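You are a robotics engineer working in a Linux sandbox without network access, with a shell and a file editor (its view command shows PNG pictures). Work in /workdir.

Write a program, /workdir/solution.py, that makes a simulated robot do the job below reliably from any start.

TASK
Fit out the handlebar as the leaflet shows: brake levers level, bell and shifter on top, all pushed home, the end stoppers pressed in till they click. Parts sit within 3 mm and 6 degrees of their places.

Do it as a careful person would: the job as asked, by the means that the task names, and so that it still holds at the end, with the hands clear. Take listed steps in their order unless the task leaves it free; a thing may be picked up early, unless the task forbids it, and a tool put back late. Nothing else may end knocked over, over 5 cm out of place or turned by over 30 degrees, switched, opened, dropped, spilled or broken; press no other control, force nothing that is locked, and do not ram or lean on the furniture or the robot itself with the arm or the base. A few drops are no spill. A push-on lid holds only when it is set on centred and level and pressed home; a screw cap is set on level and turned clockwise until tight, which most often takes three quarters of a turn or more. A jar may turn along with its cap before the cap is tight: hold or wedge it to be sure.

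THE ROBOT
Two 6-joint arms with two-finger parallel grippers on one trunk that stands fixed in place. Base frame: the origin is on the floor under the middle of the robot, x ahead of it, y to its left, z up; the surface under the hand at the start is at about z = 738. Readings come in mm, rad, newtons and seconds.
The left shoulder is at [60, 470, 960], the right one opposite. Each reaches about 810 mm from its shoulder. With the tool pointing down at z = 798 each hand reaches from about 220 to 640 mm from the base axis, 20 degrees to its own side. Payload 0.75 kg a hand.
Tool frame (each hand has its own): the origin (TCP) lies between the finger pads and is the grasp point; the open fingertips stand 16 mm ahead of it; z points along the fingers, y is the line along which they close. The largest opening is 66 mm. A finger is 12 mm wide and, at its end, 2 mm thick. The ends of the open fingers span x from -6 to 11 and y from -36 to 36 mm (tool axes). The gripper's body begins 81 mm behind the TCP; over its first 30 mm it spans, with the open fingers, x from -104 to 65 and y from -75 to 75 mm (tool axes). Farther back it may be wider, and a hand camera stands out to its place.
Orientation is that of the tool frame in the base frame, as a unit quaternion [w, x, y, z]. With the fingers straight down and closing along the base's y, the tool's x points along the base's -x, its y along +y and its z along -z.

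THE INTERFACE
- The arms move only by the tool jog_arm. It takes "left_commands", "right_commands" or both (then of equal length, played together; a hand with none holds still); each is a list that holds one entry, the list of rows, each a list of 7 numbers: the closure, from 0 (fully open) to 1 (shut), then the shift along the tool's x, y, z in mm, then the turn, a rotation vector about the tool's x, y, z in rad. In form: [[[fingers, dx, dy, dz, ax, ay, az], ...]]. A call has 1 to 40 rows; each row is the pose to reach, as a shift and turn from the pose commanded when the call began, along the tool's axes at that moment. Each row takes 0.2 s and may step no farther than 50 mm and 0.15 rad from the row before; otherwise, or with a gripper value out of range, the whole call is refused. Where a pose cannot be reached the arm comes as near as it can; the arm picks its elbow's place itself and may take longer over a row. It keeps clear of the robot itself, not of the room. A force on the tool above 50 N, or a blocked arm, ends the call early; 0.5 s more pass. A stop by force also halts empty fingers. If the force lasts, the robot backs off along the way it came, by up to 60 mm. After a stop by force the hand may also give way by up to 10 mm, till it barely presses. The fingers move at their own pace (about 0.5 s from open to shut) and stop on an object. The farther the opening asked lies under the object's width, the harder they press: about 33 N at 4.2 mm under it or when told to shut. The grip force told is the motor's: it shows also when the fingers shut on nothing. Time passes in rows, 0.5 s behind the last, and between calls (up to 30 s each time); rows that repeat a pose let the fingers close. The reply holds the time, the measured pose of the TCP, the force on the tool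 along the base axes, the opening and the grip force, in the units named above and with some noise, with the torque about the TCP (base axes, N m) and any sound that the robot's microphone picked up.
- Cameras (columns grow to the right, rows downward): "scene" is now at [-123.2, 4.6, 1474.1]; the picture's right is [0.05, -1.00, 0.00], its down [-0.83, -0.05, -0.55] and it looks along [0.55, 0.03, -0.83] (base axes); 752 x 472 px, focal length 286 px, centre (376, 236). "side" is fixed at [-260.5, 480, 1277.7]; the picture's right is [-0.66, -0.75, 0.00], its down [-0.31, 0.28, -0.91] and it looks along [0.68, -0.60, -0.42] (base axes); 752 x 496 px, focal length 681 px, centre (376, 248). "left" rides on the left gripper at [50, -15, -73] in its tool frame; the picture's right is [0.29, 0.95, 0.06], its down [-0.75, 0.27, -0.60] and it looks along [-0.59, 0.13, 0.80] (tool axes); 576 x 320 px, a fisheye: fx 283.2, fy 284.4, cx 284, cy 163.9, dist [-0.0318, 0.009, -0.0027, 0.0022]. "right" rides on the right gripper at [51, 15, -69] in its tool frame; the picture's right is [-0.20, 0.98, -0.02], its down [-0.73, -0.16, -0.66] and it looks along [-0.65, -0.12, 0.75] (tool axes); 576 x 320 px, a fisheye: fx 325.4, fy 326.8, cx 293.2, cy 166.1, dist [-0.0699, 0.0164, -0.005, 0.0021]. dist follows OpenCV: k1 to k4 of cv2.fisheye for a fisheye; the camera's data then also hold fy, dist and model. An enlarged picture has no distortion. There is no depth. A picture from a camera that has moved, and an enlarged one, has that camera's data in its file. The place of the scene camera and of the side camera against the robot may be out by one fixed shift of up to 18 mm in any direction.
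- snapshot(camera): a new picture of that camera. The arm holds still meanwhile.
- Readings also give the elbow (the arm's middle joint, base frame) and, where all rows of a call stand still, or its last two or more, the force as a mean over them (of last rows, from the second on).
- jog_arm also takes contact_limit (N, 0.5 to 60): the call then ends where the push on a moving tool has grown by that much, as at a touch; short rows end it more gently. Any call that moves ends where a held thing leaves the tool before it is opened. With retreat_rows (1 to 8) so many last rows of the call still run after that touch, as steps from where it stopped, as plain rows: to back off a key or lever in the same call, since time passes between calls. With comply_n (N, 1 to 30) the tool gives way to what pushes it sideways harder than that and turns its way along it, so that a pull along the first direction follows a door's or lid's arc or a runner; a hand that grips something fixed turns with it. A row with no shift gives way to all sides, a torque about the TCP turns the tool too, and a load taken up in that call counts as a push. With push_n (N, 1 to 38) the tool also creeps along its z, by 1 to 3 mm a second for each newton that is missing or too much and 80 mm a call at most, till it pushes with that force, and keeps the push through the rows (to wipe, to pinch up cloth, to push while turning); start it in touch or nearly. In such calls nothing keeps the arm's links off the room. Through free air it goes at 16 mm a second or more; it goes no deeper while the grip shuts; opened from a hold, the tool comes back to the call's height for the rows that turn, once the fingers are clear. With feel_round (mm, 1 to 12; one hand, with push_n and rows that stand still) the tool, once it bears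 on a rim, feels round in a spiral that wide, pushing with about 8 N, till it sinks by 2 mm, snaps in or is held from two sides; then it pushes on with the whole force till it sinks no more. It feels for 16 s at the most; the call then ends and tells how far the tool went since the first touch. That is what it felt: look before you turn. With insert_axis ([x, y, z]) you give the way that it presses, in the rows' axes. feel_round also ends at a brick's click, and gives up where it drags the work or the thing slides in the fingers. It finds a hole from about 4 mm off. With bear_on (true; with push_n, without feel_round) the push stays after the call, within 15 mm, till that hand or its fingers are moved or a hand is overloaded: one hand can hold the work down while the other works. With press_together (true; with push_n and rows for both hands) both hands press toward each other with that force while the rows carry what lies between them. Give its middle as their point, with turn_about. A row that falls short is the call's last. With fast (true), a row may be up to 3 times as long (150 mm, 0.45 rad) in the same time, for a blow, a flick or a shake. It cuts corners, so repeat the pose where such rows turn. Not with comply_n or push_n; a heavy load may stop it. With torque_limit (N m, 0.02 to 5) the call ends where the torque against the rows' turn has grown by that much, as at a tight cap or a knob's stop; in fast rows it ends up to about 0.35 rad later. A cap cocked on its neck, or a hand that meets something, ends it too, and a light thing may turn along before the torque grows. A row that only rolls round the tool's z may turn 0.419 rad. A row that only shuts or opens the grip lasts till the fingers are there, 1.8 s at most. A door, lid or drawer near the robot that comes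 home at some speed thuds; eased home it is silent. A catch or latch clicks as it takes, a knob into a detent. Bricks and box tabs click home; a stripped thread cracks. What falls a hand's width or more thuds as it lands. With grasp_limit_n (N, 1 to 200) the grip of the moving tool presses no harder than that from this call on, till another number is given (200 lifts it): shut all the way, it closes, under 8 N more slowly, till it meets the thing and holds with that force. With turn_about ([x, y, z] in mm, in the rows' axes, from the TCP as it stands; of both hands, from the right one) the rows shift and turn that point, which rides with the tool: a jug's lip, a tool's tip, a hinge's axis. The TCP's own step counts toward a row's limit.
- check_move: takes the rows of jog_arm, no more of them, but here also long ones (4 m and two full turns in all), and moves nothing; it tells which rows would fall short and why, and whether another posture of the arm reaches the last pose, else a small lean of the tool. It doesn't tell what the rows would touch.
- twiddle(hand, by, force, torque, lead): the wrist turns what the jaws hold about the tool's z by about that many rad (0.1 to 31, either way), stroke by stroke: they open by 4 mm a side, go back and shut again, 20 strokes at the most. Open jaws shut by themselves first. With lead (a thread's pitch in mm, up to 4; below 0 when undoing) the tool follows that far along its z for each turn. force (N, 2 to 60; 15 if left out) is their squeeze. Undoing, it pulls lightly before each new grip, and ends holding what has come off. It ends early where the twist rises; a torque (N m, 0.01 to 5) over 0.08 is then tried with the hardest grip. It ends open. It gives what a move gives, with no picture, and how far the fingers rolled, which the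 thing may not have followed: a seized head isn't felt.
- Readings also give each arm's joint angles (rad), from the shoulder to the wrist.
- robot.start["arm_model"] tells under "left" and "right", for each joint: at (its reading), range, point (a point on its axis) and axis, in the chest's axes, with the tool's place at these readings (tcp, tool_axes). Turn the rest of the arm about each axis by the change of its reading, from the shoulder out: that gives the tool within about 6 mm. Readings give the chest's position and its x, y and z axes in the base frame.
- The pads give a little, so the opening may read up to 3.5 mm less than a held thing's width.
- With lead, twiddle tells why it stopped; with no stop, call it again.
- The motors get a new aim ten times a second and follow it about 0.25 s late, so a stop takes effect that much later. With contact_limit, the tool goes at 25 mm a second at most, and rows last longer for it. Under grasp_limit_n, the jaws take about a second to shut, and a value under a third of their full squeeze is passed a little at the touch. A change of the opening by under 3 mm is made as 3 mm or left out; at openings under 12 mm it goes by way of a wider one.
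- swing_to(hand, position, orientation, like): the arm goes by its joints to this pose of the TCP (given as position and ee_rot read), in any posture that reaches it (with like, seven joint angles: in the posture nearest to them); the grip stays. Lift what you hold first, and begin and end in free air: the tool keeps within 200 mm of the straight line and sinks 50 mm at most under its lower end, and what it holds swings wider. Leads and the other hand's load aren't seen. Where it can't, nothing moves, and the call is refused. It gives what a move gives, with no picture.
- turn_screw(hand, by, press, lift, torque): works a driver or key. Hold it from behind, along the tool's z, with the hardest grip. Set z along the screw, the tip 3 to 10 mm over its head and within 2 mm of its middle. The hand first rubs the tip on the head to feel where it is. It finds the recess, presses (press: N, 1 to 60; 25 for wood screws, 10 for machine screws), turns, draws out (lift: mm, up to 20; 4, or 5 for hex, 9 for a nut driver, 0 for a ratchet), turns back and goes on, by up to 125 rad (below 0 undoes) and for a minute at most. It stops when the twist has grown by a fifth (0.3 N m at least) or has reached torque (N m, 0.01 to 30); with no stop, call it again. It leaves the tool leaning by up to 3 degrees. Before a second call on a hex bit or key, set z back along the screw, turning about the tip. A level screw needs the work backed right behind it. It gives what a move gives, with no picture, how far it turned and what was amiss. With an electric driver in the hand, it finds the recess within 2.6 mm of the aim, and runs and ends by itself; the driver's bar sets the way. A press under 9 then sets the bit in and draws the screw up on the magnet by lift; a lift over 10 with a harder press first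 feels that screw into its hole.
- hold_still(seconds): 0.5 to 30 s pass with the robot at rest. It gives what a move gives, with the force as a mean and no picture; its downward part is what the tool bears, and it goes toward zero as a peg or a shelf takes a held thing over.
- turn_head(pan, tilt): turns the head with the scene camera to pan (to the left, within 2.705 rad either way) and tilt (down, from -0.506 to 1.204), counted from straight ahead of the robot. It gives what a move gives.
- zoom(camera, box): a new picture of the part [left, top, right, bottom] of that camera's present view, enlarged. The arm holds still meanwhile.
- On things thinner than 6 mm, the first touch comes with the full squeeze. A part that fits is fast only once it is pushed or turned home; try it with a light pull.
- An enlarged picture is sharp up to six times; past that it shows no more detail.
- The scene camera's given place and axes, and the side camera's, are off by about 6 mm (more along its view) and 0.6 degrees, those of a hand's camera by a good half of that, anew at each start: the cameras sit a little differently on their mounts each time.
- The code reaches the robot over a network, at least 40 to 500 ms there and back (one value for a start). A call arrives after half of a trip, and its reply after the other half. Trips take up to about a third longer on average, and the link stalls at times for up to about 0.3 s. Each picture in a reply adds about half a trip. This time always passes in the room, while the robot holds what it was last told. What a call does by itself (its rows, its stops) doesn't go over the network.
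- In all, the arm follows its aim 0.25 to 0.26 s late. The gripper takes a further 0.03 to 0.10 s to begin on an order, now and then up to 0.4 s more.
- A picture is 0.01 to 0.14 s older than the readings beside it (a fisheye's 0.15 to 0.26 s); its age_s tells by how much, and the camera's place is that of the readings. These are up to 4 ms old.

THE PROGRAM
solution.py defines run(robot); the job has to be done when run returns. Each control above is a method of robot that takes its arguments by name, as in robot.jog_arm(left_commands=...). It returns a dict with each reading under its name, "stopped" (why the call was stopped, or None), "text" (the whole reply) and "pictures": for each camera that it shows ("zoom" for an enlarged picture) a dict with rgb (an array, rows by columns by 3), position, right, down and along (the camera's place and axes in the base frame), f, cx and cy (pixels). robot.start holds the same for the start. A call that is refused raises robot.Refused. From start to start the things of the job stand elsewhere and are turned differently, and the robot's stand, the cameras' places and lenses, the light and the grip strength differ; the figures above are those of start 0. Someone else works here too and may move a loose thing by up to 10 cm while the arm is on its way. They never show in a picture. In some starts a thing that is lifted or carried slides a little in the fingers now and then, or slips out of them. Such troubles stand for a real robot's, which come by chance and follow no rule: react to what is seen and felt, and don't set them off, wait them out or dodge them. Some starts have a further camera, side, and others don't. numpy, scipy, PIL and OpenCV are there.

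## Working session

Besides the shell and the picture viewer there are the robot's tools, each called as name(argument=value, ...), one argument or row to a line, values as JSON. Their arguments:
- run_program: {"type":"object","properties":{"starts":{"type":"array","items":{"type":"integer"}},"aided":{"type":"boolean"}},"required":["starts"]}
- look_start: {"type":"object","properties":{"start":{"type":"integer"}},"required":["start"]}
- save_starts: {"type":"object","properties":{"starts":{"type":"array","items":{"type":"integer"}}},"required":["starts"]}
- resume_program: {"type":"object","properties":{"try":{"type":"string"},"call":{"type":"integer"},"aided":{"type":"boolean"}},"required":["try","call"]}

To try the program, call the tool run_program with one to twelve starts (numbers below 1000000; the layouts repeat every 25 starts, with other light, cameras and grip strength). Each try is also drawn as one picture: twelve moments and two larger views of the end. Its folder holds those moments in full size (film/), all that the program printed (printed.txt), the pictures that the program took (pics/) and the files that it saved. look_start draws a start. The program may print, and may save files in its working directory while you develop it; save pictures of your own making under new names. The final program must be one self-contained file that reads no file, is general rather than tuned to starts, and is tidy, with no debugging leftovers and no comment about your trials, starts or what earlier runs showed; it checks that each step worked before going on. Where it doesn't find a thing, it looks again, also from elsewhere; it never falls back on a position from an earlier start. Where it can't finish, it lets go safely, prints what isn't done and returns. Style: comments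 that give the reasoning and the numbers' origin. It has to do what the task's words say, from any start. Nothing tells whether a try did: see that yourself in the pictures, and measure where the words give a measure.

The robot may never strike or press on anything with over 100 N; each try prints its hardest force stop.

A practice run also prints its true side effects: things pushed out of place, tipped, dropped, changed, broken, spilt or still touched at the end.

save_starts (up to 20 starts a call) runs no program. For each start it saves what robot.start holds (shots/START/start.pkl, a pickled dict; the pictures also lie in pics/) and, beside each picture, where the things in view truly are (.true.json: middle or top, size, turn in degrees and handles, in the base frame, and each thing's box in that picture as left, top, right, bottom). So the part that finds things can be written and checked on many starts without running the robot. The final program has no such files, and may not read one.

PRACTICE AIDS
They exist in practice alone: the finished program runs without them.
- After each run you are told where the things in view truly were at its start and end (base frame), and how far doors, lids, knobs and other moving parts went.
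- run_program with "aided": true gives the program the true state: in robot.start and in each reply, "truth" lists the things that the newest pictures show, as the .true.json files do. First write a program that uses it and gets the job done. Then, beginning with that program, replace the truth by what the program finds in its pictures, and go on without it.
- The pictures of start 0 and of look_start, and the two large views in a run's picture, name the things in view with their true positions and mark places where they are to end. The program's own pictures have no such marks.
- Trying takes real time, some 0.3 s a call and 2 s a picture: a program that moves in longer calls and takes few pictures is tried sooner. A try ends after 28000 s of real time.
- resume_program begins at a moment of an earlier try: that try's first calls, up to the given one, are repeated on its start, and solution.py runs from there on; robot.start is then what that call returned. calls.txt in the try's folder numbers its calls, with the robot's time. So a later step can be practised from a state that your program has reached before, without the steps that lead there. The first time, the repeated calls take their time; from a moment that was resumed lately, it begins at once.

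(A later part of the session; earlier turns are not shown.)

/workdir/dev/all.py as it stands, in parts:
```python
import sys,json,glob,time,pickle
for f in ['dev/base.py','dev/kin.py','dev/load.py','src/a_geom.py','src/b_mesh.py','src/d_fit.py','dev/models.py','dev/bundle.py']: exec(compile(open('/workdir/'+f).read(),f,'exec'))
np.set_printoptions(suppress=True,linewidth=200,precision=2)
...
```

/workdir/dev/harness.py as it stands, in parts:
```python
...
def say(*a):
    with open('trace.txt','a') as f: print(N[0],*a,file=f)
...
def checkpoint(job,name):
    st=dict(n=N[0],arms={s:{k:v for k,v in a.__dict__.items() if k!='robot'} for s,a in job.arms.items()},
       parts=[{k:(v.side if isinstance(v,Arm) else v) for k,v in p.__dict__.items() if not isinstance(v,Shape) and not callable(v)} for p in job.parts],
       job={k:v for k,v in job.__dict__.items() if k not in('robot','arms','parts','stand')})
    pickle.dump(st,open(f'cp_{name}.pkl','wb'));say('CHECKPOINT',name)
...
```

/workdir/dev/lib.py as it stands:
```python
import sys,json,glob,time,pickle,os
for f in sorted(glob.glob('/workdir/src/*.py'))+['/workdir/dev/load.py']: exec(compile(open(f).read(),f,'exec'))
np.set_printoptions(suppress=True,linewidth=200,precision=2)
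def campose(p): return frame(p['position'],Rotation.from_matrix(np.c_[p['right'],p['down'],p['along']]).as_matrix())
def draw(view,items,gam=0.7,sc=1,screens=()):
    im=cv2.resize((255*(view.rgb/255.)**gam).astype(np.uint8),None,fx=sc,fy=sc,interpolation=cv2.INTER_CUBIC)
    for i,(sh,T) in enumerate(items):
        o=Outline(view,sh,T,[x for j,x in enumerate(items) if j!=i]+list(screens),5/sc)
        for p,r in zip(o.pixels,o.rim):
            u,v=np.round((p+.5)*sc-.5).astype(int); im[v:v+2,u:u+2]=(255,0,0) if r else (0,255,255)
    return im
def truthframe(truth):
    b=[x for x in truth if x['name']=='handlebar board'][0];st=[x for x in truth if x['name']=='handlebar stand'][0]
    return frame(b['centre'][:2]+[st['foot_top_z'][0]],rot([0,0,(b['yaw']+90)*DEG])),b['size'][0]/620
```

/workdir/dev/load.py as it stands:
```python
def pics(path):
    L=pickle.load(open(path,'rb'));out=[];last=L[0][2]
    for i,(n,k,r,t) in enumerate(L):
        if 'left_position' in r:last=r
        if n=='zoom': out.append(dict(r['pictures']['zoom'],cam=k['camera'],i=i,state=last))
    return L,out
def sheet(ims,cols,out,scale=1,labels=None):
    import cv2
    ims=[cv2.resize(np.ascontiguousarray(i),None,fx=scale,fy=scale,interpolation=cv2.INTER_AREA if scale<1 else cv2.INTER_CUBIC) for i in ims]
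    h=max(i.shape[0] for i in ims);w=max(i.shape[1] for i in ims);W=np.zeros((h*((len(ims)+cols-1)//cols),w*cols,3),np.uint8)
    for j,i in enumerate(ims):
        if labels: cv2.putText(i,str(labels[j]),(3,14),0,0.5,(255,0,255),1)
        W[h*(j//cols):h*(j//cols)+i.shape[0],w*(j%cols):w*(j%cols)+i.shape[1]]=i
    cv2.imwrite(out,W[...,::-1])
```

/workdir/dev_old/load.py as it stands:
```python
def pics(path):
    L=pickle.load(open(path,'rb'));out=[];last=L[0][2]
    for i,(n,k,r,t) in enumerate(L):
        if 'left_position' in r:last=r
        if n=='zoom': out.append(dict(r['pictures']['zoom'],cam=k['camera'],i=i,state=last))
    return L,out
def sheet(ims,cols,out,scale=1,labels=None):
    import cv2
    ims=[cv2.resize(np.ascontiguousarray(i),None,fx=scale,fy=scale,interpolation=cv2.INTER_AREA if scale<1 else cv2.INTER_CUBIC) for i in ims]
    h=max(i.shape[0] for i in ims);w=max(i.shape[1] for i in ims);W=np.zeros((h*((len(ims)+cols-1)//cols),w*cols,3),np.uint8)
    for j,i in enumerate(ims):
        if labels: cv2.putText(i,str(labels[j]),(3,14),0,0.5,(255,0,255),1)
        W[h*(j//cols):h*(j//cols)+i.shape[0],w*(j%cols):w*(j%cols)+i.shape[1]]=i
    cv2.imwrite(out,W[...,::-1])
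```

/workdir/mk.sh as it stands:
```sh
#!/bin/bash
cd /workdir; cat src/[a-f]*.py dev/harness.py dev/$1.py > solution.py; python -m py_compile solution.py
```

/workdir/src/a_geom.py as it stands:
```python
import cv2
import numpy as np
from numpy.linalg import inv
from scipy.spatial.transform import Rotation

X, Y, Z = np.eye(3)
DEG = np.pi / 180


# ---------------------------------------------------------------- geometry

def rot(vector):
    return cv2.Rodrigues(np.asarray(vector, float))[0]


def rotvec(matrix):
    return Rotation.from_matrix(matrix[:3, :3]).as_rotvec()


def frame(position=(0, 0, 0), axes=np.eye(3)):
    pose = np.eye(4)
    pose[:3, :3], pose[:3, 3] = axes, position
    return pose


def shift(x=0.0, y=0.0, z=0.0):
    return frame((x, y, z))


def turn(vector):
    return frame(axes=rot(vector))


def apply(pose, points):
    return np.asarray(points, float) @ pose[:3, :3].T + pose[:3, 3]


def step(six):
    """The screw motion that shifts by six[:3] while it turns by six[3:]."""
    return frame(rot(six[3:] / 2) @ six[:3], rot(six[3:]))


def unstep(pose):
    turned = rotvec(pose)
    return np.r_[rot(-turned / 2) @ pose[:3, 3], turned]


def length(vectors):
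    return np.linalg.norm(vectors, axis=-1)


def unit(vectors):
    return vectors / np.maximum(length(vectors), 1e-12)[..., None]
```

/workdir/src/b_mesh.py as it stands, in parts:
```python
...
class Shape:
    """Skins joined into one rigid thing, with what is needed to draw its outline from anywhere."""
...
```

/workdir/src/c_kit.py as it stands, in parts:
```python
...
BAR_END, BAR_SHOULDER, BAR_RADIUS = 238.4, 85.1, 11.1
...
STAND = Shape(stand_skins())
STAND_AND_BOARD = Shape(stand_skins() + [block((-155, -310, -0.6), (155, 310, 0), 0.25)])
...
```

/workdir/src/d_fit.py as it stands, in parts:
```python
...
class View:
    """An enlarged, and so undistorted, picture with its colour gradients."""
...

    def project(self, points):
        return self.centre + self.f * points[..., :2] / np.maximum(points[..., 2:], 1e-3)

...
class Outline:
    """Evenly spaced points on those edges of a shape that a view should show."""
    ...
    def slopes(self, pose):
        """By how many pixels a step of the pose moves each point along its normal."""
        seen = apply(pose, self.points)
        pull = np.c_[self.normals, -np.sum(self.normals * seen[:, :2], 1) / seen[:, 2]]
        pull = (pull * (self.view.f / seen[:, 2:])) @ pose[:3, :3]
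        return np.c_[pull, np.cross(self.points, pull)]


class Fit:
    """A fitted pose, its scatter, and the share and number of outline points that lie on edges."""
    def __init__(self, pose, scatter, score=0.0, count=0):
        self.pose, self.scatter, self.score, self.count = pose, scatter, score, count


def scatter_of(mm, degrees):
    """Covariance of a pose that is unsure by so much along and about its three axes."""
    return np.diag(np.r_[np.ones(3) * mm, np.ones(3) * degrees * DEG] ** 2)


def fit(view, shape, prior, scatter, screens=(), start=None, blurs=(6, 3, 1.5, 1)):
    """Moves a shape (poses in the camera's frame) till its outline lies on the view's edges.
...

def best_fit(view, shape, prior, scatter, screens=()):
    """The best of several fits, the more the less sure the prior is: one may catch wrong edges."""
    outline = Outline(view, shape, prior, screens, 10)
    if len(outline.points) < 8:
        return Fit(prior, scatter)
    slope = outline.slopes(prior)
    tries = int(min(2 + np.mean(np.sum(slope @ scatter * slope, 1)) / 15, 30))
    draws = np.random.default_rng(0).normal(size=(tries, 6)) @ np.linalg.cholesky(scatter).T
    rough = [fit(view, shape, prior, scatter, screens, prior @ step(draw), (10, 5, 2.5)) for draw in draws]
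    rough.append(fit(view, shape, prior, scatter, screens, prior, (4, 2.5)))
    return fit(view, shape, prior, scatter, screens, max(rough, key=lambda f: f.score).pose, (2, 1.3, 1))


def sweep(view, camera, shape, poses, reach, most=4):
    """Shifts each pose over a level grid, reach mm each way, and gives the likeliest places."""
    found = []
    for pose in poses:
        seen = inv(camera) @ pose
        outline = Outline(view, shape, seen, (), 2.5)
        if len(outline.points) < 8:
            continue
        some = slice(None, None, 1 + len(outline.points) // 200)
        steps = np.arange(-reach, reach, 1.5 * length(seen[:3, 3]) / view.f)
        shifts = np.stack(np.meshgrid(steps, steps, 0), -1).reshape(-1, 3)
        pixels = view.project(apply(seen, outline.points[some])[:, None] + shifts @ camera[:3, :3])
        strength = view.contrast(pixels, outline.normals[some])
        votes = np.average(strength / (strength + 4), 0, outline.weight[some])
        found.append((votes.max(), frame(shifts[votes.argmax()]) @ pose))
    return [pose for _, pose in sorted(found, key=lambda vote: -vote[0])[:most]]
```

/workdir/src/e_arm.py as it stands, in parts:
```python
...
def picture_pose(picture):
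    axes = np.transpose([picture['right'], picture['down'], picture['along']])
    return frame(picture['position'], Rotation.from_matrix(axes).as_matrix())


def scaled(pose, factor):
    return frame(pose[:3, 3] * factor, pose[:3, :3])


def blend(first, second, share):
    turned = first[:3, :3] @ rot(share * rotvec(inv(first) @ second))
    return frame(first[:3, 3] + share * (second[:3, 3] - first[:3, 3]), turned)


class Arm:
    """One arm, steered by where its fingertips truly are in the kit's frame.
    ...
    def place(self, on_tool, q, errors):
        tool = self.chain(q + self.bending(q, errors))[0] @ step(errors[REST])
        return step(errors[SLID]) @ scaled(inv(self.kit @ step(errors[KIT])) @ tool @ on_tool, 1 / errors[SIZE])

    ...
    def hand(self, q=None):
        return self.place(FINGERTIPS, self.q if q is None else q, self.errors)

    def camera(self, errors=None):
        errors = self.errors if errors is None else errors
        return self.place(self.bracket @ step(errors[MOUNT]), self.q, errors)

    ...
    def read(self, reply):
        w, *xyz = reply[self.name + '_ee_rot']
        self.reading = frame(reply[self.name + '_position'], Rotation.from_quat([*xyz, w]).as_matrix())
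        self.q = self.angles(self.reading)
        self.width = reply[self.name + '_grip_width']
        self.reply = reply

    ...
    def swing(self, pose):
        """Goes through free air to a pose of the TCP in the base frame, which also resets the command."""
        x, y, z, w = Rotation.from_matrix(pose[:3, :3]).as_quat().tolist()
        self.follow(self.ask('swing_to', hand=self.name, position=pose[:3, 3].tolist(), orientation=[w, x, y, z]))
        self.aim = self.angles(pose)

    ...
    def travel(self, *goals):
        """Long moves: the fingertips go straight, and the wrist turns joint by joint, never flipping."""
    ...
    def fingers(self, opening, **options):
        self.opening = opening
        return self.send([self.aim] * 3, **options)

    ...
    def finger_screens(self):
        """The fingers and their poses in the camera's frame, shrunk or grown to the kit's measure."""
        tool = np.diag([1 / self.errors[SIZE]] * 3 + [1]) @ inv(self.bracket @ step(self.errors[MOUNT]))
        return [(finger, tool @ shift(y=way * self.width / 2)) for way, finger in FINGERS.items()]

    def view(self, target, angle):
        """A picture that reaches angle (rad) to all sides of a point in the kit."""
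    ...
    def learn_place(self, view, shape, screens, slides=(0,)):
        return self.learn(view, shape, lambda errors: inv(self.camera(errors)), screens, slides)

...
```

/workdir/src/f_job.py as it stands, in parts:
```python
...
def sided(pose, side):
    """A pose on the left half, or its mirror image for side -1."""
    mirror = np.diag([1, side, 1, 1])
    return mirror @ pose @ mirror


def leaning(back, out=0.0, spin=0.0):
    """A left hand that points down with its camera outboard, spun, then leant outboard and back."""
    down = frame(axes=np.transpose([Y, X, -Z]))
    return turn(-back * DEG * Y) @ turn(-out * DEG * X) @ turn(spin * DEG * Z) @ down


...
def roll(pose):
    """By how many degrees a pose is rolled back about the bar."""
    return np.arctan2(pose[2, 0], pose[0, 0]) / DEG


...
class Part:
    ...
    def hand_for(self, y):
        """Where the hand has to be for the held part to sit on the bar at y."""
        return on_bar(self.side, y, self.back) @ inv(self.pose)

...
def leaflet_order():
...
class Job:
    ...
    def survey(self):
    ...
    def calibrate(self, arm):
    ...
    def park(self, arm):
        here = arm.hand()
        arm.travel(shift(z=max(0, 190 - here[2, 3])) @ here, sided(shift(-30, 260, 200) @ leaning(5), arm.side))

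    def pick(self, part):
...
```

```bash
cd /workdir && cat > dev/bench.py <<'E'
exec(open('/workdir/dev/lib.py').read())
KIND={len(p.shape.points):p.kind for p in leaflet_order()}
def sh(d):
    s=Shape.__new__(Shape);s.__dict__=d;return s
def cases(pat):
    for run in sorted(glob.glob('/workdir/runs/'+pat)):
        L,F=pickle.load(open(run+'/log.pkl','rb'))
        files=sorted((int(os.path.basename(f).split('_')[0]),f) for f in glob.glob(run+'/pics/*.png'))
        zs=[l[0] for l in L if l[1] in('zoom','snapshot')];files=dict(zip(zs,[f for _,f in files[-len(zs):]]))
        for n,px,score,npts,pose,prior,sc,shape,scr in F:
            yield dict(run=run.split('start')[1],n=n,file=files[n],score=score,kind=KIND.get(npts,'stand' if npts>1500 else '?'),pose=pose,prior=prior,sc=sc,shape=sh(shape),scr=[(sh(a),b) for a,b in scr])
def pic(f):
    p=json.load(open(f[:-4]+'.json'));p['rgb']=cv2.imread(f)[...,::-1].copy();return p
E
cat > dev/b1.py <<'E'
exec(open('/workdir/dev/bench.py').read())
C=[c for c in cases('019*') if c['kind']!='?' and not(c['run'] in('12','13') and c['kind'] in('bell','shifter'))]
rng=np.random.default_rng(1);print(len(C))
for kind in('stand','lever','bell','shifter','collar','grip','stopper'):
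    K=[c for c in C if c['kind']==kind];K=[K[i] for i in rng.choice(len(K),40,replace=False)];line=kind
    for sc in(1,.7,.5):
        R=[];W=[];D=[];r2=np.random.default_rng(2)
        for c in K:
            v=View(pic(c['file']),sc);f=fit(v,c['shape'],c['prior'],c['sc'],c['scr'],c['pose'],(2,1.3,1));R.append(f.score);d=unstep(inv(c['pose'])@f.pose);D.append([length(d[:3]),length(d[3:])/DEG])
            w=c['pose']@step(np.r_[unit(r2.normal(size=3))*12,r2.normal(size=3)*.15]);W.append(fit(v,c['shape'],w,scatter_of(1,1),c['scr'],w).score)
        line+=' | %s %s d%s'%(np.percentile(R,[0,10,50]),np.percentile(W,[50,90]),np.percentile(D,90,axis=0))
    print(line)
E
time python dev/b1.py
```

```text
2339
stand | [0.53 0.58 0.68] [0.16 0.26] d[0.2  0.04] | [0.5  0.54 0.63] [0.18 0.3 ] d[0.99 0.11] | [0.45 0.55 0.62] [0.21 0.32] d[1.26 0.18]
lever | [0.49 0.62 0.68] [0.18 0.26] d[0.07 0.18] | [0.53 0.62 0.67] [0.19 0.33] d[0.34 0.33] | [0.56 0.59 0.64] [0.2  0.31] d[0.51 1.1 ]
bell | [0.6  0.62 0.66] [0.14 0.2 ] d[0.06 0.14] | [0.6  0.63 0.66] [0.15 0.22] d[0.38 0.62] | [0.57 0.61 0.65] [0.17 0.24] d[0.63 0.83]
shifter | [0.54 0.59 0.65] [0.15 0.19] d[0.18 0.19] | [0.54 0.61 0.66] [0.16 0.23] d[1.22 0.88] | [0.53 0.63 0.67] [0.18 0.26] d[1.23 1.06]
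collar | [0.64 0.68 0.73] [0.13 0.26] d[0.04 0.08] | [0.62 0.66 0.73] [0.14 0.31] d[0.52 0.7 ] | [0.59 0.63 0.72] [0.16 0.34] d[1.   0.68]
grip | [0.57 0.66 0.71] [0.15 0.25] d[0.07 0.05] | [0.64 0.7  0.75] [0.17 0.27] d[0.5  0.38] | [0.69 0.72 0.77] [0.2  0.33] d[0.72 0.67]
stopper | [0.71 0.75 0.8 ] [0.1  0.22] d[0.04 0.09] | [0.7  0.72 0.79] [0.09 0.25] d[0.35 0.33] | [0.68 0.72 0.76] [0.09 0.25] d[0.46 0.53]
real	0m48.474s
user	0m47.305s
sys	0m0.493s
```

```bash
cd /workdir && cp src/d_fit.py dev_old/d_fit_019.py && python - <<'E'
p='src/d_fit.py';s=open(p).read()
s=s.replace('''    def project(self, points):''','''    def without(self, screens):
        """The same view with the edges of these known things rubbed out, so that they attract nothing."""
        known = np.zeros(self.rgb.shape[:2], np.uint8)
        for screen in screens:
            others = [other for other in screens if other is not screen]
            columns, rows = Outline(self, *screen, others, 3).pixels.round().astype(int).T
            known[rows, columns] = 1
        clean = copy.copy(self)
        clean.slopes = [slope * (1 - cv2.dilate(known, np.ones((7, 7))))[..., None] for slope in self.slopes]
        return clean

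    def project(self, points):''')
s=s.replace('''        self.pose, self.scatter, self.score, self.count = pose, scatter, score, count
''','''        self.pose, self.scatter, self.score, self.count = pose, scatter, score, count
        # By chance alone up to a third of the points lie on edges. Going by the count beyond that, and
        # not by the share, a fit gains nothing by hiding a faint part of the shape.
        self.merit = count * (1 - 0.33 / max(score, 0.01))
''')
a=s.index("def best_fit");b=s.index("def sweep")
s=s[:a]+'''def best_fit(view, shape, prior, scatter, screens=()):
    """The best of several fits, the more the less sure the prior is: one may catch wrong edges."""
    outline = Outline(view, shape, prior, screens, 10)
    if len(outline.points) < 8:
        return Fit(prior, scatter)
    slope = outline.slopes(prior)
    tries = int(min(2 + np.mean(np.sum(slope @ scatter * slope, 1)) / 15, 24))
    draws = np.random.default_rng(0).normal(size=(tries, 6)) @ np.linalg.cholesky(scatter).T
    best = fit(view, shape, prior, scatter, screens, prior, (4, 2))
    for draw in draws:
        best = max(best, fit(view, shape, prior, scatter, screens, prior @ step(draw), (10, 5, 2)), key=merit)
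    # A round body fits at any angle, so the best fit is also tried turned.
    for draw in draws[:12]:
        best = max(best, fit(view, shape, prior, scatter, screens, best.pose @ turn(1.5 * draw[3:]), (6, 2)), key=merit)
    return fit(view, shape, prior, scatter, screens, best.pose, (2, 1.3, 1))


def merit(found):
    return found.merit


'''+s[b:]
open(p,'w').write(s)
p='src/a_geom.py';s=open(p).read()
open(p,'w').write(s.replace("import cv2\n","import copy\n\nimport cv2\n"))
E
cat > dev/b2.py <<'E'
exec(open('/workdir/dev/bench.py').read())
np.set_printoptions(precision=1)
A=list(cases('019*'))
for c in A:
    if c['run'] in('12','13') and c['kind'] in('bell','shifter') and (c['sc'][0,0]>50 or c['n'] in(128,135,196)):
        v=View(pic(c['file']));t=time.time();v=v.without(c['scr']);t1=time.time();f=best_fit(v,c['shape'],c['prior'],c['sc'] if c['sc'][0,0]>50 else scatter_of(4,10),c['scr']);d=unstep(inv(c['prior'])@f.pose)
        print(c['run'],c['n'],c['kind'],'%.2f -> %.2f'%(c['score'],f.score),d[:3],d[3:]/DEG,'%.2f %.1fs'%(t1-t,time.time()-t1))
C=[c for c in A if c['kind']!='?' and not(c['run'] in('12','13') and c['kind'] in('bell','shifter')) and c['sc'][0,0]<3]
rng=np.random.default_rng(1)
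for kind in('lever','bell','shifter','collar','grip','stopper'):
    K=[c for c in C if c['kind']==kind];K=[K[i] for i in rng.choice(len(K),25,replace=False)];bad=[];S=[];t=time.time()
    for c in K:
        v=View(pic(c['file'])).without(c['scr']);w=c['pose']@step(np.r_[unit(rng.normal(size=3))*5,unit(rng.normal(size=3))*9*DEG]);rd=kind in('collar','grip','stopper')
        f=best_fit(v,c['shape'],w,scatter_of(3,(6,.01 if rd else 6,6)),c['scr']);d=unstep(inv(c['pose'])@f.pose);d[4]*=not rd;S.append(f.score)
        if length(d[:3])>1 or length(d[3:])>2*DEG: bad.append('%s/%d %.2f %.1fmm %.1f'%(c['run'],c['n'],f.score,length(d[:3]),length(d[3:])/DEG))
    print(kind,np.percentile(S,[0,10,50])*100,'%.1fs'%((time.time()-t)/25),bad)
E
time python dev/b2.py
```

```text
12 122 bell 0.56 -> 0.70 [-5.6 22.9 -0.1] [  0.1  -0.4 -15.4] 0.03 0.4s
12 128 bell 0.44 -> 0.41 [-1.  -0.6 -0. ] [-0.3  1.9  0.1] 0.02 0.5s
13 127 bell 0.63 -> 0.71 [-13.4 -25.3   0.7] [-0.7  0.2 11.1] 0.02 0.4s
13 135 bell 0.46 -> 0.55 [0.9 1.8 0.2] [ 1.8 -1.  15.1] 0.02 0.5s
13 188 shifter 0.47 -> 0.64 [  7.8 -27.7   0.3] [ 0.1 -0.7  9.9] 0.03 0.5s
13 196 shifter 0.38 -> 0.57 [ 1.6 -0.  -0.1] [-0.3 -0.9 19.2] 0.02 0.5s
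lever [41.8 49.5 61.2] 0.5s ['14/59 0.47 2.1mm 0.4', '19/114 0.65 1.1mm 0.3']
bell [52.3 54.8 57.6] 0.4s ['19/163 0.59 1.3mm 1.5', '16/166 0.58 1.1mm 1.3', '8/142 0.56 1.3mm 1.7', '23/164 0.59 1.7mm 1.8', '11/146 0.54 1.2mm 1.8', '14/178 0.57 1.4mm 2.5', '16/168 0.52 1.3mm 1.4', '15/151 0.56 1.2mm 1.5', '17/138 0.57 1.4mm 1.5', '19/165 0.57 1.8mm 1.6', '8/152 0.57 1.0mm 1.3', '17/140 0.56 1.1mm 1.4', '14/158 0.57 1.0mm 1.6', '11/175 0.64 0.4mm 2.3', '14/163 0.58 1.4mm 2.2']
shifter [48.4 51.  55.9] 0.6s ['1/198 0.55 1.4mm 1.5', '23/198 0.49 2.0mm 1.2', '1/212 0.51 1.5mm 0.9', '11/202 0.53 1.7mm 1.3', '10/182 0.60 1.2mm 0.9', '23/210 0.56 1.8mm 1.0', '14/207 0.55 1.8mm 0.9', '19/215 0.51 2.0mm 1.2', '19/204 0.57 1.9mm 1.0', '10/184 0.58 1.1mm 0.9', '15/215 0.54 1.0mm 0.8', '19/210 0.53 2.1mm 1.3', '15/198 0.59 1.2mm 0.8', '14/216 0.52 2.2mm 0.9', '15/204 0.57 1.2mm 0.8', '10/180 0.61 1.4mm 1.0', '16/213 0.56 1.6mm 1.1']
collar [12.2 27.8 48.2] 0.4s ['17/221 0.39 1.3mm 2.0', '16/297 0.33 1.5mm 2.3', '23/235 0.40 2.8mm 4.0', '10/233 0.54 0.4mm 2.6', '8/282 0.43 1.3mm 1.6', '16/255 0.29 4.8mm 4.7', '11/292 0.37 2.5mm 6.7', '8/244 0.37 1.0mm 13.0', '23/272 0.19 4.3mm 8.0', '19/259 0.12 7.8mm 2.9']
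grip [35.9 44.3 55.5] 0.6s ['17/301 0.54 2.6mm 0.7', '14/348 0.53 2.5mm 1.0', '11/313 0.59 2.6mm 1.1', '23/316 0.41 1.5mm 1.1', '17/311 0.55 5.6mm 0.7', '10/330 0.41 3.0mm 1.0', '10/324 0.50 3.2mm 0.8', '23/326 0.36 2.8mm 1.0', '8/312 0.62 4.3mm 1.1', '1/311 0.49 2.5mm 0.3', '8/304 0.55 1.8mm 0.6', '15/351 0.57 1.2mm 0.3', '8/343 0.53 6.5mm 13.2']
stopper [24.7 33.4 43.7] 0.4s ['10/405 0.50 3.5mm 14.0', '19/418 0.49 0.8mm 10.7', '19/402 0.46 1.6mm 1.5', '19/428 0.25 2.9mm 3.9', '16/467 0.35 8.4mm 13.7', '16/447 0.44 3.2mm 16.5', '16/394 0.40 2.8mm 20.5', '23/364 0.36 4.0mm 6.7', '11/382 0.44 1.9mm 11.8', '11/434 0.41 5.1mm 7.4', '1/449 0.42 2.5mm 15.8', '1/490 0.37 4.9mm 6.2', '23/376 0.50 2.3mm 4.0', '16/403 0.32 5.6mm 7.7', '8/376 0.31 3.4mm 4.6', '19/382 0.37 6.5mm 6.6', '19/434 0.40 4.3mm 14.6']
real	1m13.534s
user	1m13.010s
sys	0m0.287s
```

```bash
cd /workdir && cat > dev/b2.py <<'E'
exec(open('/workdir/dev/bench.py').read())
np.set_printoptions(precision=1)
C=[c for c in cases('019*') if c['kind']!='?' and not(c['run'] in('12','13') and c['kind'] in('bell','shifter')) and c['sc'][0,0]<3]
for kind in sys.argv[1:] or('lever','bell','shifter','collar','grip','stopper'):
  for mask in(0,1):
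    rng=np.random.default_rng(1)
    K=[c for c in C if c['kind']==kind];K=[K[i] for i in rng.choice(len(K),25,replace=False)];bad=[];S=[];D=[];t=time.time()
    for c in K:
        v=View(pic(c['file']));v=v.without(c['scr']) if mask else v;w=c['pose']@step(np.r_[unit(rng.normal(size=3))*5,unit(rng.normal(size=3))*9*DEG]);rd=kind in('collar','grip','stopper')
        f=best_fit(v,c['shape'],w,scatter_of(3,(6,.01 if rd else 6,6)),c['scr']);d=unstep(inv(c['pose'])@f.pose);d[4]*=not rd;S.append(f.score);D.append(d*[1,1,1,57,57,57])
        if length(d[:3])>2.5 or length(d[3:])>3*DEG: bad.append('%s/%d %.2f'%(c['run'],c['n'],f.score))
    print(kind,mask,np.percentile(S,[0,10,50])*100,np.median(D,0),'%.1fs'%((time.time()-t)/25),len(bad),bad[:3])
E
time python dev/b2.py
```

```text
lever 0 [58.2 61.3 68.4] [ 0.3 -0.  -0.2  0.  -0.1  0. ] 0.4s 0 []
lever 1 [41.8 49.5 61.2] [ 0.2 -0.  -0.1 -0.  -0.   0. ] 0.4s 0 []
bell 0 [58.5 59.6 64.9] [ 0.2  0.  -0.1 -0.  -0.1 -0.1] 0.4s 1 ['1/174 0.59']
bell 1 [49.2 53.  58.3] [ 0.1  0.  -0.1  0.  -0.2 -0. ] 0.4s 1 ['1/174 0.51']
shifter 0 [53.8 55.5 62.1] [ 0.6 -0.  -0.1  0.  -0.3  0.1] 0.5s 1 ['8/221 0.55']
shifter 1 [47.7 48.8 57.1] [ 0.4 -0.  -0.1  0.  -0.3 -0.1] 0.5s 1 ['8/221 0.50']
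collar 0 [49.2 64.4 70. ] [ 0.  -0.1 -0.2 -0.   0.   0.2] 0.3s 2 ['10/235 0.49', '11/259 0.72']
collar 1 [12.8 26.4 48.4] [-0.   0.1  0.  -0.4  0.   0.1] 0.3s 8 ['10/235 0.29', '15/250 0.26', '11/259 0.18']
grip 0 [55.7 58.4 66.8] [-0.  -0.1 -0.   0.   0.   0. ] 0.4s 3 ['14/360 0.76', '23/297 0.66', '19/348 0.62']
grip 1 [45.8 50.7 59.4] [ 0.  -0.1 -0.2  0.   0.   0. ] 0.5s 4 ['14/360 0.71', '16/360 0.56', '11/325 0.75']
stopper 0 [51.6 73.7 79.6] [-0.  -0.1  0.1  0.1  0.   0.1] 0.2s 2 ['10/376 0.62', '11/434 0.52']
stopper 1 [23.3 31.  41.2] [-0.  -0.2  0.5  0.3  0.   0.1] 0.3s 15 ['19/434 0.37', '1/379 0.23', '19/437 0.30']
real	1m54.389s
user	1m53.860s
sys	0m0.420s
```

```bash
cd /workdir && python - <<'E'
p='src/d_fit.py';s=open(p).read()
a=s.index("    def without");b=s.index("    def project");open(p,'w').write(s[:a]+s[b:])
p='src/a_geom.py';s=open(p).read()
open(p,'w').write(s.replace("import copy\n\n",""))
E
cat > dev/b3.py <<'E'
exec(open('/workdir/dev/bench.py').read())
run='/workdir/runs/018_start7';L,F=pickle.load(open(run+'/log.pkl','rb'))
files=sorted((int(os.path.basename(f).split('_')[0]),f) for f in glob.glob(run+'/pics/*.png'))
zs=[l[0] for l in L if l[1]=='zoom'];files=dict(zip(zs,[f for _,f in files[-len(zs):]]))
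class R: start=pickle.load(open('/workdir/shots/7/start.pkl','rb'))
a=Arm(R,'right',-1);a.__dict__.update(pickle.load(open(run+'/cp_left_lever.pkl','rb'))['arms'][-1]);a.width=28.9
for n in(96,98,100):
    fs=[f for f in F if f[0]==n];f=best_fit(View(pic(files[n])),leaflet_order()[1].shape,fs[-1][5],fs[-1][6],[(STAND,fs[0][4])]+a.finger_screens());print(n,f.score,f.merit,roll(inv(fs[0][4])@f.pose))
E
python dev/b3.py
cat > dev/t7.py <<'E'
def main(rb):
    job=Job(rb);job.survey();rng=np.random.default_rng(int(abs(rb.start['left_position'][0])*10))
    for a in job.arms.values(): job.calibrate(a)
    checkpoint(job,'cal')
    for p in job.parts:
        a=job.arms[p.side]
        try: job.pick(p)
        except Trouble as t: print(p.name,t)
        else:
            here=a.hand();u=rng.choice([0,0,1,2]);m=BAR_END+p.front
            if u: a.travel(blend(shift(z=140-here[2,3])@here,shift(-90,0,15)@p.hand_for(m+45),rng.random()*(u-1)))
            say('DROP',p.name,u,p.place(a)[:3,3]);a.fingers(p.opening)
        p.holder=None;p.pose=shift(0,0,-500);job.park(a);a.fingers(66)
    checkpoint(job,'dropped');CAM={}
    for side,a in job.arms.items():
        for x,y,z in((-110,270,110),(-110,140,110),(-20,250,110),(-30,130,110),(-30,330,200)):
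            a.travel(sided(shift(x,y,z)@leaning(0),side));v=a.view(a.hand()[:3,3],.8);a.learn_place(v,STAND_AND_BOARD,a.finger_screens());CAM[N[0]]=a.camera()
        a.swing(sided(shift(350,420,1080)@leaning(0),side))
    rb.zoom(camera='scene',box=[126,79,626,393]);rb.zoom(camera='scene',box=[236,170,516,345])
    checkpoint(job,'end');pickle.dump(CAM,open('cam.pkl','wb'))
E
./mk.sh t7
```

```text
96 0.6771127953543438 58.31494961952976 0.5454922699132644
98 0.6138279608183799 46.54778557421429 0.08035259850501779
100 0.6451273546094021 52.15357718785605 2.1523067436587477
```

run_program(
  starts=[0,10,17],
  aided=true,
)

```text
start 0: the program ran to its end; ended at 280 s after 154 calls; force stops 0; side effects: grip collar right on the floor; picture: runs/020_start0/film.png
truly, at the start (base frame, mm): grip collar middle [338.0, 81.0, 775.0], turned -2.0 degrees; handlebar grip middle [341.0, 184.0, 775.0], turned 178.0 degrees; grip collar middle [331.0, -154.0, 775.0], turned -2.0 degrees; handlebar grip middle [329.0, -256.0, 775.0], turned 178.0 degrees; brake lever middle [449.0, 158.0, 780.0], turned 3.0 degrees; bicycle bell middle [406.0, 30.0, 782.0], turned -2.0 degrees; bar end stopper middle [336.0, 8.0, 775.0], turned -2.0 degrees; brake lever middle [438.0, -237.0, 780.0], turned -6.0 degrees; thumb shifter middle [382.0, -126.0, 777.0], turned -14.0 degrees; bar end stopper middle [333.0, -81.0, 775.0], turned -1.0 degrees; handlebar stand middle [525.0, -41.0, 824.0], turned -92.0 degrees; handlebar board middle [452.0, -39.0, 754.0], turned -92.0 degrees
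truly, at the end (base frame, mm): grip collar middle [441.0, 66.0, 755.0], turned 15.0 degrees; handlebar grip middle [341.0, 184.0, 775.0], turned 178.0 degrees; grip collar middle [966.0, -1605.0, 13.0], turned 114.0 degrees; handlebar grip middle [329.0, -256.0, 775.0], turned 178.0 degrees; brake lever middle [448.0, 159.0, 781.0], turned 0.0 degrees; bicycle bell middle [392.0, -40.0, 778.0], turned -2.0 degrees; bar end stopper middle [426.0, -2.0, 762.0], turned 83.0 degrees; brake lever middle [512.0, -219.0, 761.0], turned -150.0 degrees; thumb shifter middle [373.0, -121.0, 764.0], turned -24.0 degrees; bar end stopper middle [145.0, 162.0, 58.0], turned -164.0 degrees; yellow cycling jersey middle [537.0, -546.0, 773.0], its own corners (two of the hem, then the upper outer ends) [[560.0, -606.0, 740.0], [514.0, -555.0, 739.0], [551.0, -440.0, 740.0], [577.0, -522.0, 739.0]], the middle of its top edge [559.0, -530.0, 815.0], 17% lying open
right shifter not seen

start 10: the program ran to its end; ended at 321 s after 170 calls; force stops 0; side effects: grip collar left on the floor; bar plug left on the floor; grip collar right on the floor; bar grip right on the floor; bar plug right on the floor; brake lever right was dropped, not set down; picture: runs/020_start10/film.png
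truly, at the start (base frame, mm): grip collar middle [286.0, 63.0, 775.0], turned 13.0 degrees; handlebar grip middle [262.0, 162.0, 775.0], turned -167.0 degrees; grip collar middle [340.0, -164.0, 775.0], turned 13.0 degrees; handlebar grip middle [364.0, -264.0, 775.0], turned -167.0 degrees; brake lever middle [373.0, 166.0, 779.0], turned 18.0 degrees; bicycle bell middle [364.0, 31.0, 781.0], turned 13.0 degrees; bar end stopper middle [303.0, -8.0, 775.0], turned 13.0 degrees; brake lever middle [464.0, -217.0, 779.0], turned 9.0 degrees; thumb shifter middle [403.0, -126.0, 777.0], turned 12.0 degrees; bar end stopper middle [323.0, -94.0, 775.0], turned 13.0 degrees; handlebar stand middle [498.0, -7.0, 824.0], turned -77.0 degrees; handlebar board middle [427.0, -24.0, 754.0], turned -77.0 degrees; rusty bearing middle [607.0, 231.0, 762.0], turned 103.0 degrees; scrap tray middle [582.0, 346.0, 751.0], turned -35.0 degrees
truly, at the end (base frame, mm): grip collar middle [1378.0, -2222.0, 13.0], turned 90.0 degrees; handlebar grip middle [262.0, 162.0, 775.0], turned -167.0 degrees; grip collar middle [-652.0, -984.0, 13.0], turned -128.0 degrees; handlebar grip middle [-888.0, -880.0, 13.0], turned 30.0 degrees; brake lever middle [373.0, 158.0, 776.0], turned 15.0 degrees; bicycle bell middle [381.0, 80.0, 780.0], turned -94.0 degrees; bar end stopper middle [295.0, 329.0, 11.0], turned 62.0 degrees; brake lever middle [476.0, -201.0, 768.0], turned 10.0 degrees; thumb shifter middle [459.0, -246.0, 777.0], turned 13.0 degrees; bar end stopper middle [305.0, 242.0, 11.0], turned -130.0 degrees; scrap tray middle [582.0, 346.0, 751.0], turned -35.0 degrees; yellow cycling jersey middle [640.0, -490.0, 773.0], its own corners (two of the hem, then the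 upper outer ends) [[678.0, -543.0, 739.0], [620.0, -505.0, 739.0], [626.0, -385.0, 739.0], [672.0, -458.0, 739.0]], the middle of its top edge [657.0, -470.0, 815.0], 17% lying open; rusty bearing middle [607.0, 231.0, 762.0], turned 103.0 degrees

start 17: the program ran to its end; ended at 319 s after 168 calls; force stops 0; side effects: grip collar left on the floor; bar grip right on the floor; picture: runs/020_start17/film.png
truly, at the start (base frame, mm): grip collar middle [298.0, 160.0, 779.0], turned 8.0 degrees; handlebar grip middle [285.0, 256.0, 779.0], turned -172.0 degrees; grip collar middle [329.0, -61.0, 779.0], turned 8.0 degrees; handlebar grip middle [343.0, -157.0, 779.0], turned -172.0 degrees; brake lever middle [390.0, 249.0, 784.0], turned 12.0 degrees; bicycle bell middle [370.0, 123.0, 786.0], turned 8.0 degrees; bar end stopper middle [308.0, 91.0, 779.0], turned 8.0 degrees; brake lever middle [442.0, -121.0, 784.0], turned 4.0 degrees; thumb shifter middle [381.0, -7.0, 781.0], turned 8.0 degrees; bar end stopper middle [320.0, 8.0, 779.0], turned 8.0 degrees; handlebar stand middle [493.0, 75.0, 826.0], turned -82.0 degrees; handlebar board middle [424.0, 65.0, 759.0], turned -82.0 degrees; rusty bearing middle [628.0, 301.0, 768.0], turned 98.0 degrees
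truly, at the end (base frame, mm): grip collar middle [340.0, 1420.0, 19.0], turned -103.0 degrees; handlebar grip middle [285.0, 256.0, 779.0], turned -172.0 degrees; grip collar middle [50.0, -145.0, 60.0], turned 19.0 degrees; handlebar grip middle [254.0, -326.0, 19.0], turned 92.0 degrees; brake lever middle [392.0, 247.0, 783.0], turned 9.0 degrees; bicycle bell middle [368.0, 65.0, 783.0], turned 11.0 degrees; bar end stopper middle [326.0, 295.0, 767.0], turned -164.0 degrees; brake lever middle [446.0, -105.0, 775.0], turned -1.0 degrees; thumb shifter middle [389.0, 39.0, 766.0], turned -74.0 degrees; bar end stopper middle [419.0, -12.0, 767.0], turned 63.0 degrees; yellow cycling jersey middle [591.0, -420.0, 779.0], its own corners (two of the hem, then the upper outer ends) [[624.0, -476.0, 746.0], [571.0, -433.0, 746.0], [588.0, -314.0, 746.0], [627.0, -391.0, 745.0]], the middle of its top edge [611.0, -402.0, 821.0], 17% lying open; rusty bearing middle [628.0, 301.0, 768.0], turned 98.0 degrees; folded yellow jersey middle [538.0, -684.0, 775.0], turned -81.0 degrees; scrap tray middle [667.0, 411.0, 757.0], turned -84.0 degrees
```

```bash
cd /workdir && grep -h DROP runs/020*/trace.txt | awk '{printf "%s %s %s; ", substr($3,1,1),$4,$5} NR%10==0{print ""}'; cat > dev/ortho.py <<'E'
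exec(open('/workdir/dev/bench.py').read())
def shots(run):
    run='/workdir/runs/'+run;L,F=pickle.load(open(run+'/log.pkl','rb'));CAM=pickle.load(open(run+'/cam.pkl','rb'))
    files=sorted((int(os.path.basename(f).split('_')[0]),f) for f in glob.glob(run+'/pics/*.png'))
    zs=[l[0] for l in L if l[1]=='zoom'];files=dict(zip(zs,[f for _,f in files[-len(zs):]]))
    return [(files[n],c) for n,c in CAM.items()],[files[n] for n in zs[-2:]]
E
python - <<'E'
exec(open('/workdir/dev/ortho.py').read())
ims=[cv2.resize(cv2.imread(shots('020_start%d'%s)[1][1]),None,fx=.62,fy=.62,interpolation=cv2.INTER_AREA) for s in(0,17)]
H=shots('020_start17')[0];b=[cv2.resize(cv2.imread(H[k][0]),ims[0].shape[1::-1],interpolation=cv2.INTER_AREA) for k in(5,7)]
cv2.imwrite('/workdir/v/o.png',np.vstack([np.hstack(ims),np.hstack(b)]))
E
```

```text
l lever 0; r lever 1; l bell 0; l collar 0; r collar 0; l grip 0; r grip 0; l stopper 2; r stopper 0; l lever 1; 
r lever 1; l bell 1; r shifter 2; l collar 1; r collar 0; l grip 0; r grip 2; l stopper 0; r stopper 0; l lever 0; 
r lever 0; l bell 1; r shifter 1; l collar 0; r collar 0; l grip 0; r grip 1; l stopper 2; r stopper 1; 
```

View /workdir/v/o.png

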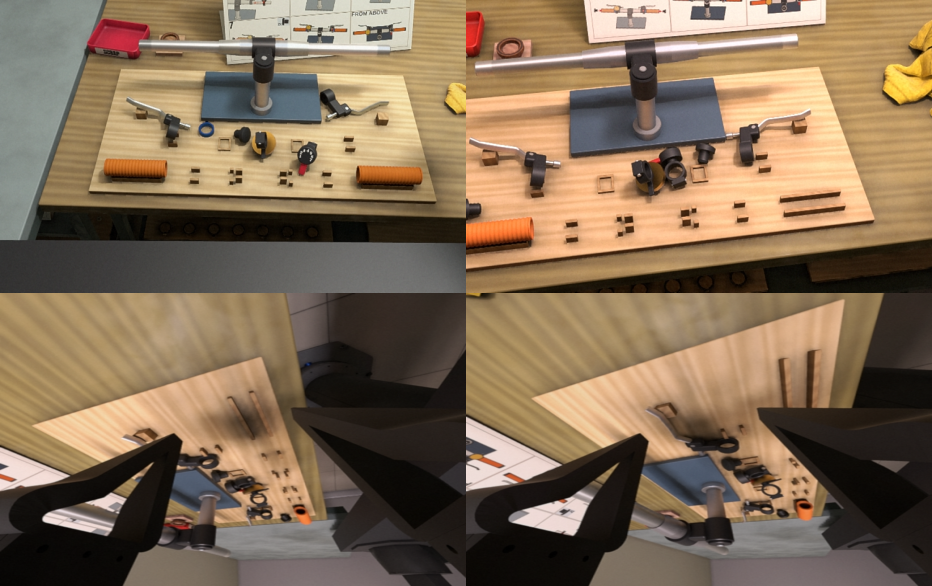

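```bash
cd /workdir && python - <<'E'
exec(open('/workdir/dev/ortho.py').read())
H,S=shots('020_start17');out=[]
st=pickle.load(open('/workdir/runs/020_start17/cp_end.pkl','rb'))['arms'][1]
p=pic(S[1]);v=View(p);f=best_fit(v,STAND_AND_BOARD,scaled(inv(picture_pose(p))@st['kit'],1/.96),scatter_of(10,1));print(f.score,inv(f.pose)[:3,3])
for file,cam in((S[1],inv(f.pose)),H[5]):
    v=View(pic(file));s=2.6;ys=np.arange(-20,-300,-1/s);xs=np.arange(60,-150,-1/s)
    P=np.stack([*np.meshgrid(xs,ys,indexing='ij'),np.zeros((len(xs),len(ys)))],-1)
    im=cv2.remap(v.rgb,v.project(apply(inv(cam),P)).astype(np.float32),None,cv2.INTER_CUBIC)[...,::-1].copy();print(cam[:3,3])
    for y in range(-40,-300,-20): u=int((-20-y)*s);im[::4,u]=(255,0,0);cv2.putText(im,str(-y),(u-10,10),0,.35,(255,0,0))
    for x in range(40,-150,-20): u=int((60-x)*s);im[u,::4]=(255,0,0);cv2.putText(im,str(x),(0,u),0,.35,(255,0,0))
    out.append(im)
cv2.imwrite('/workdir/v/o.png',np.hstack(out));pickle.dump(inv(f.pose),open('/workdir/v/scene17.pkl','wb'))
E
```

```text
0.8019086819149142 [-585.04   18.79  790.4 ]
[-585.04   18.79  790.4 ]
[-128.74 -317.05  202.82]
```

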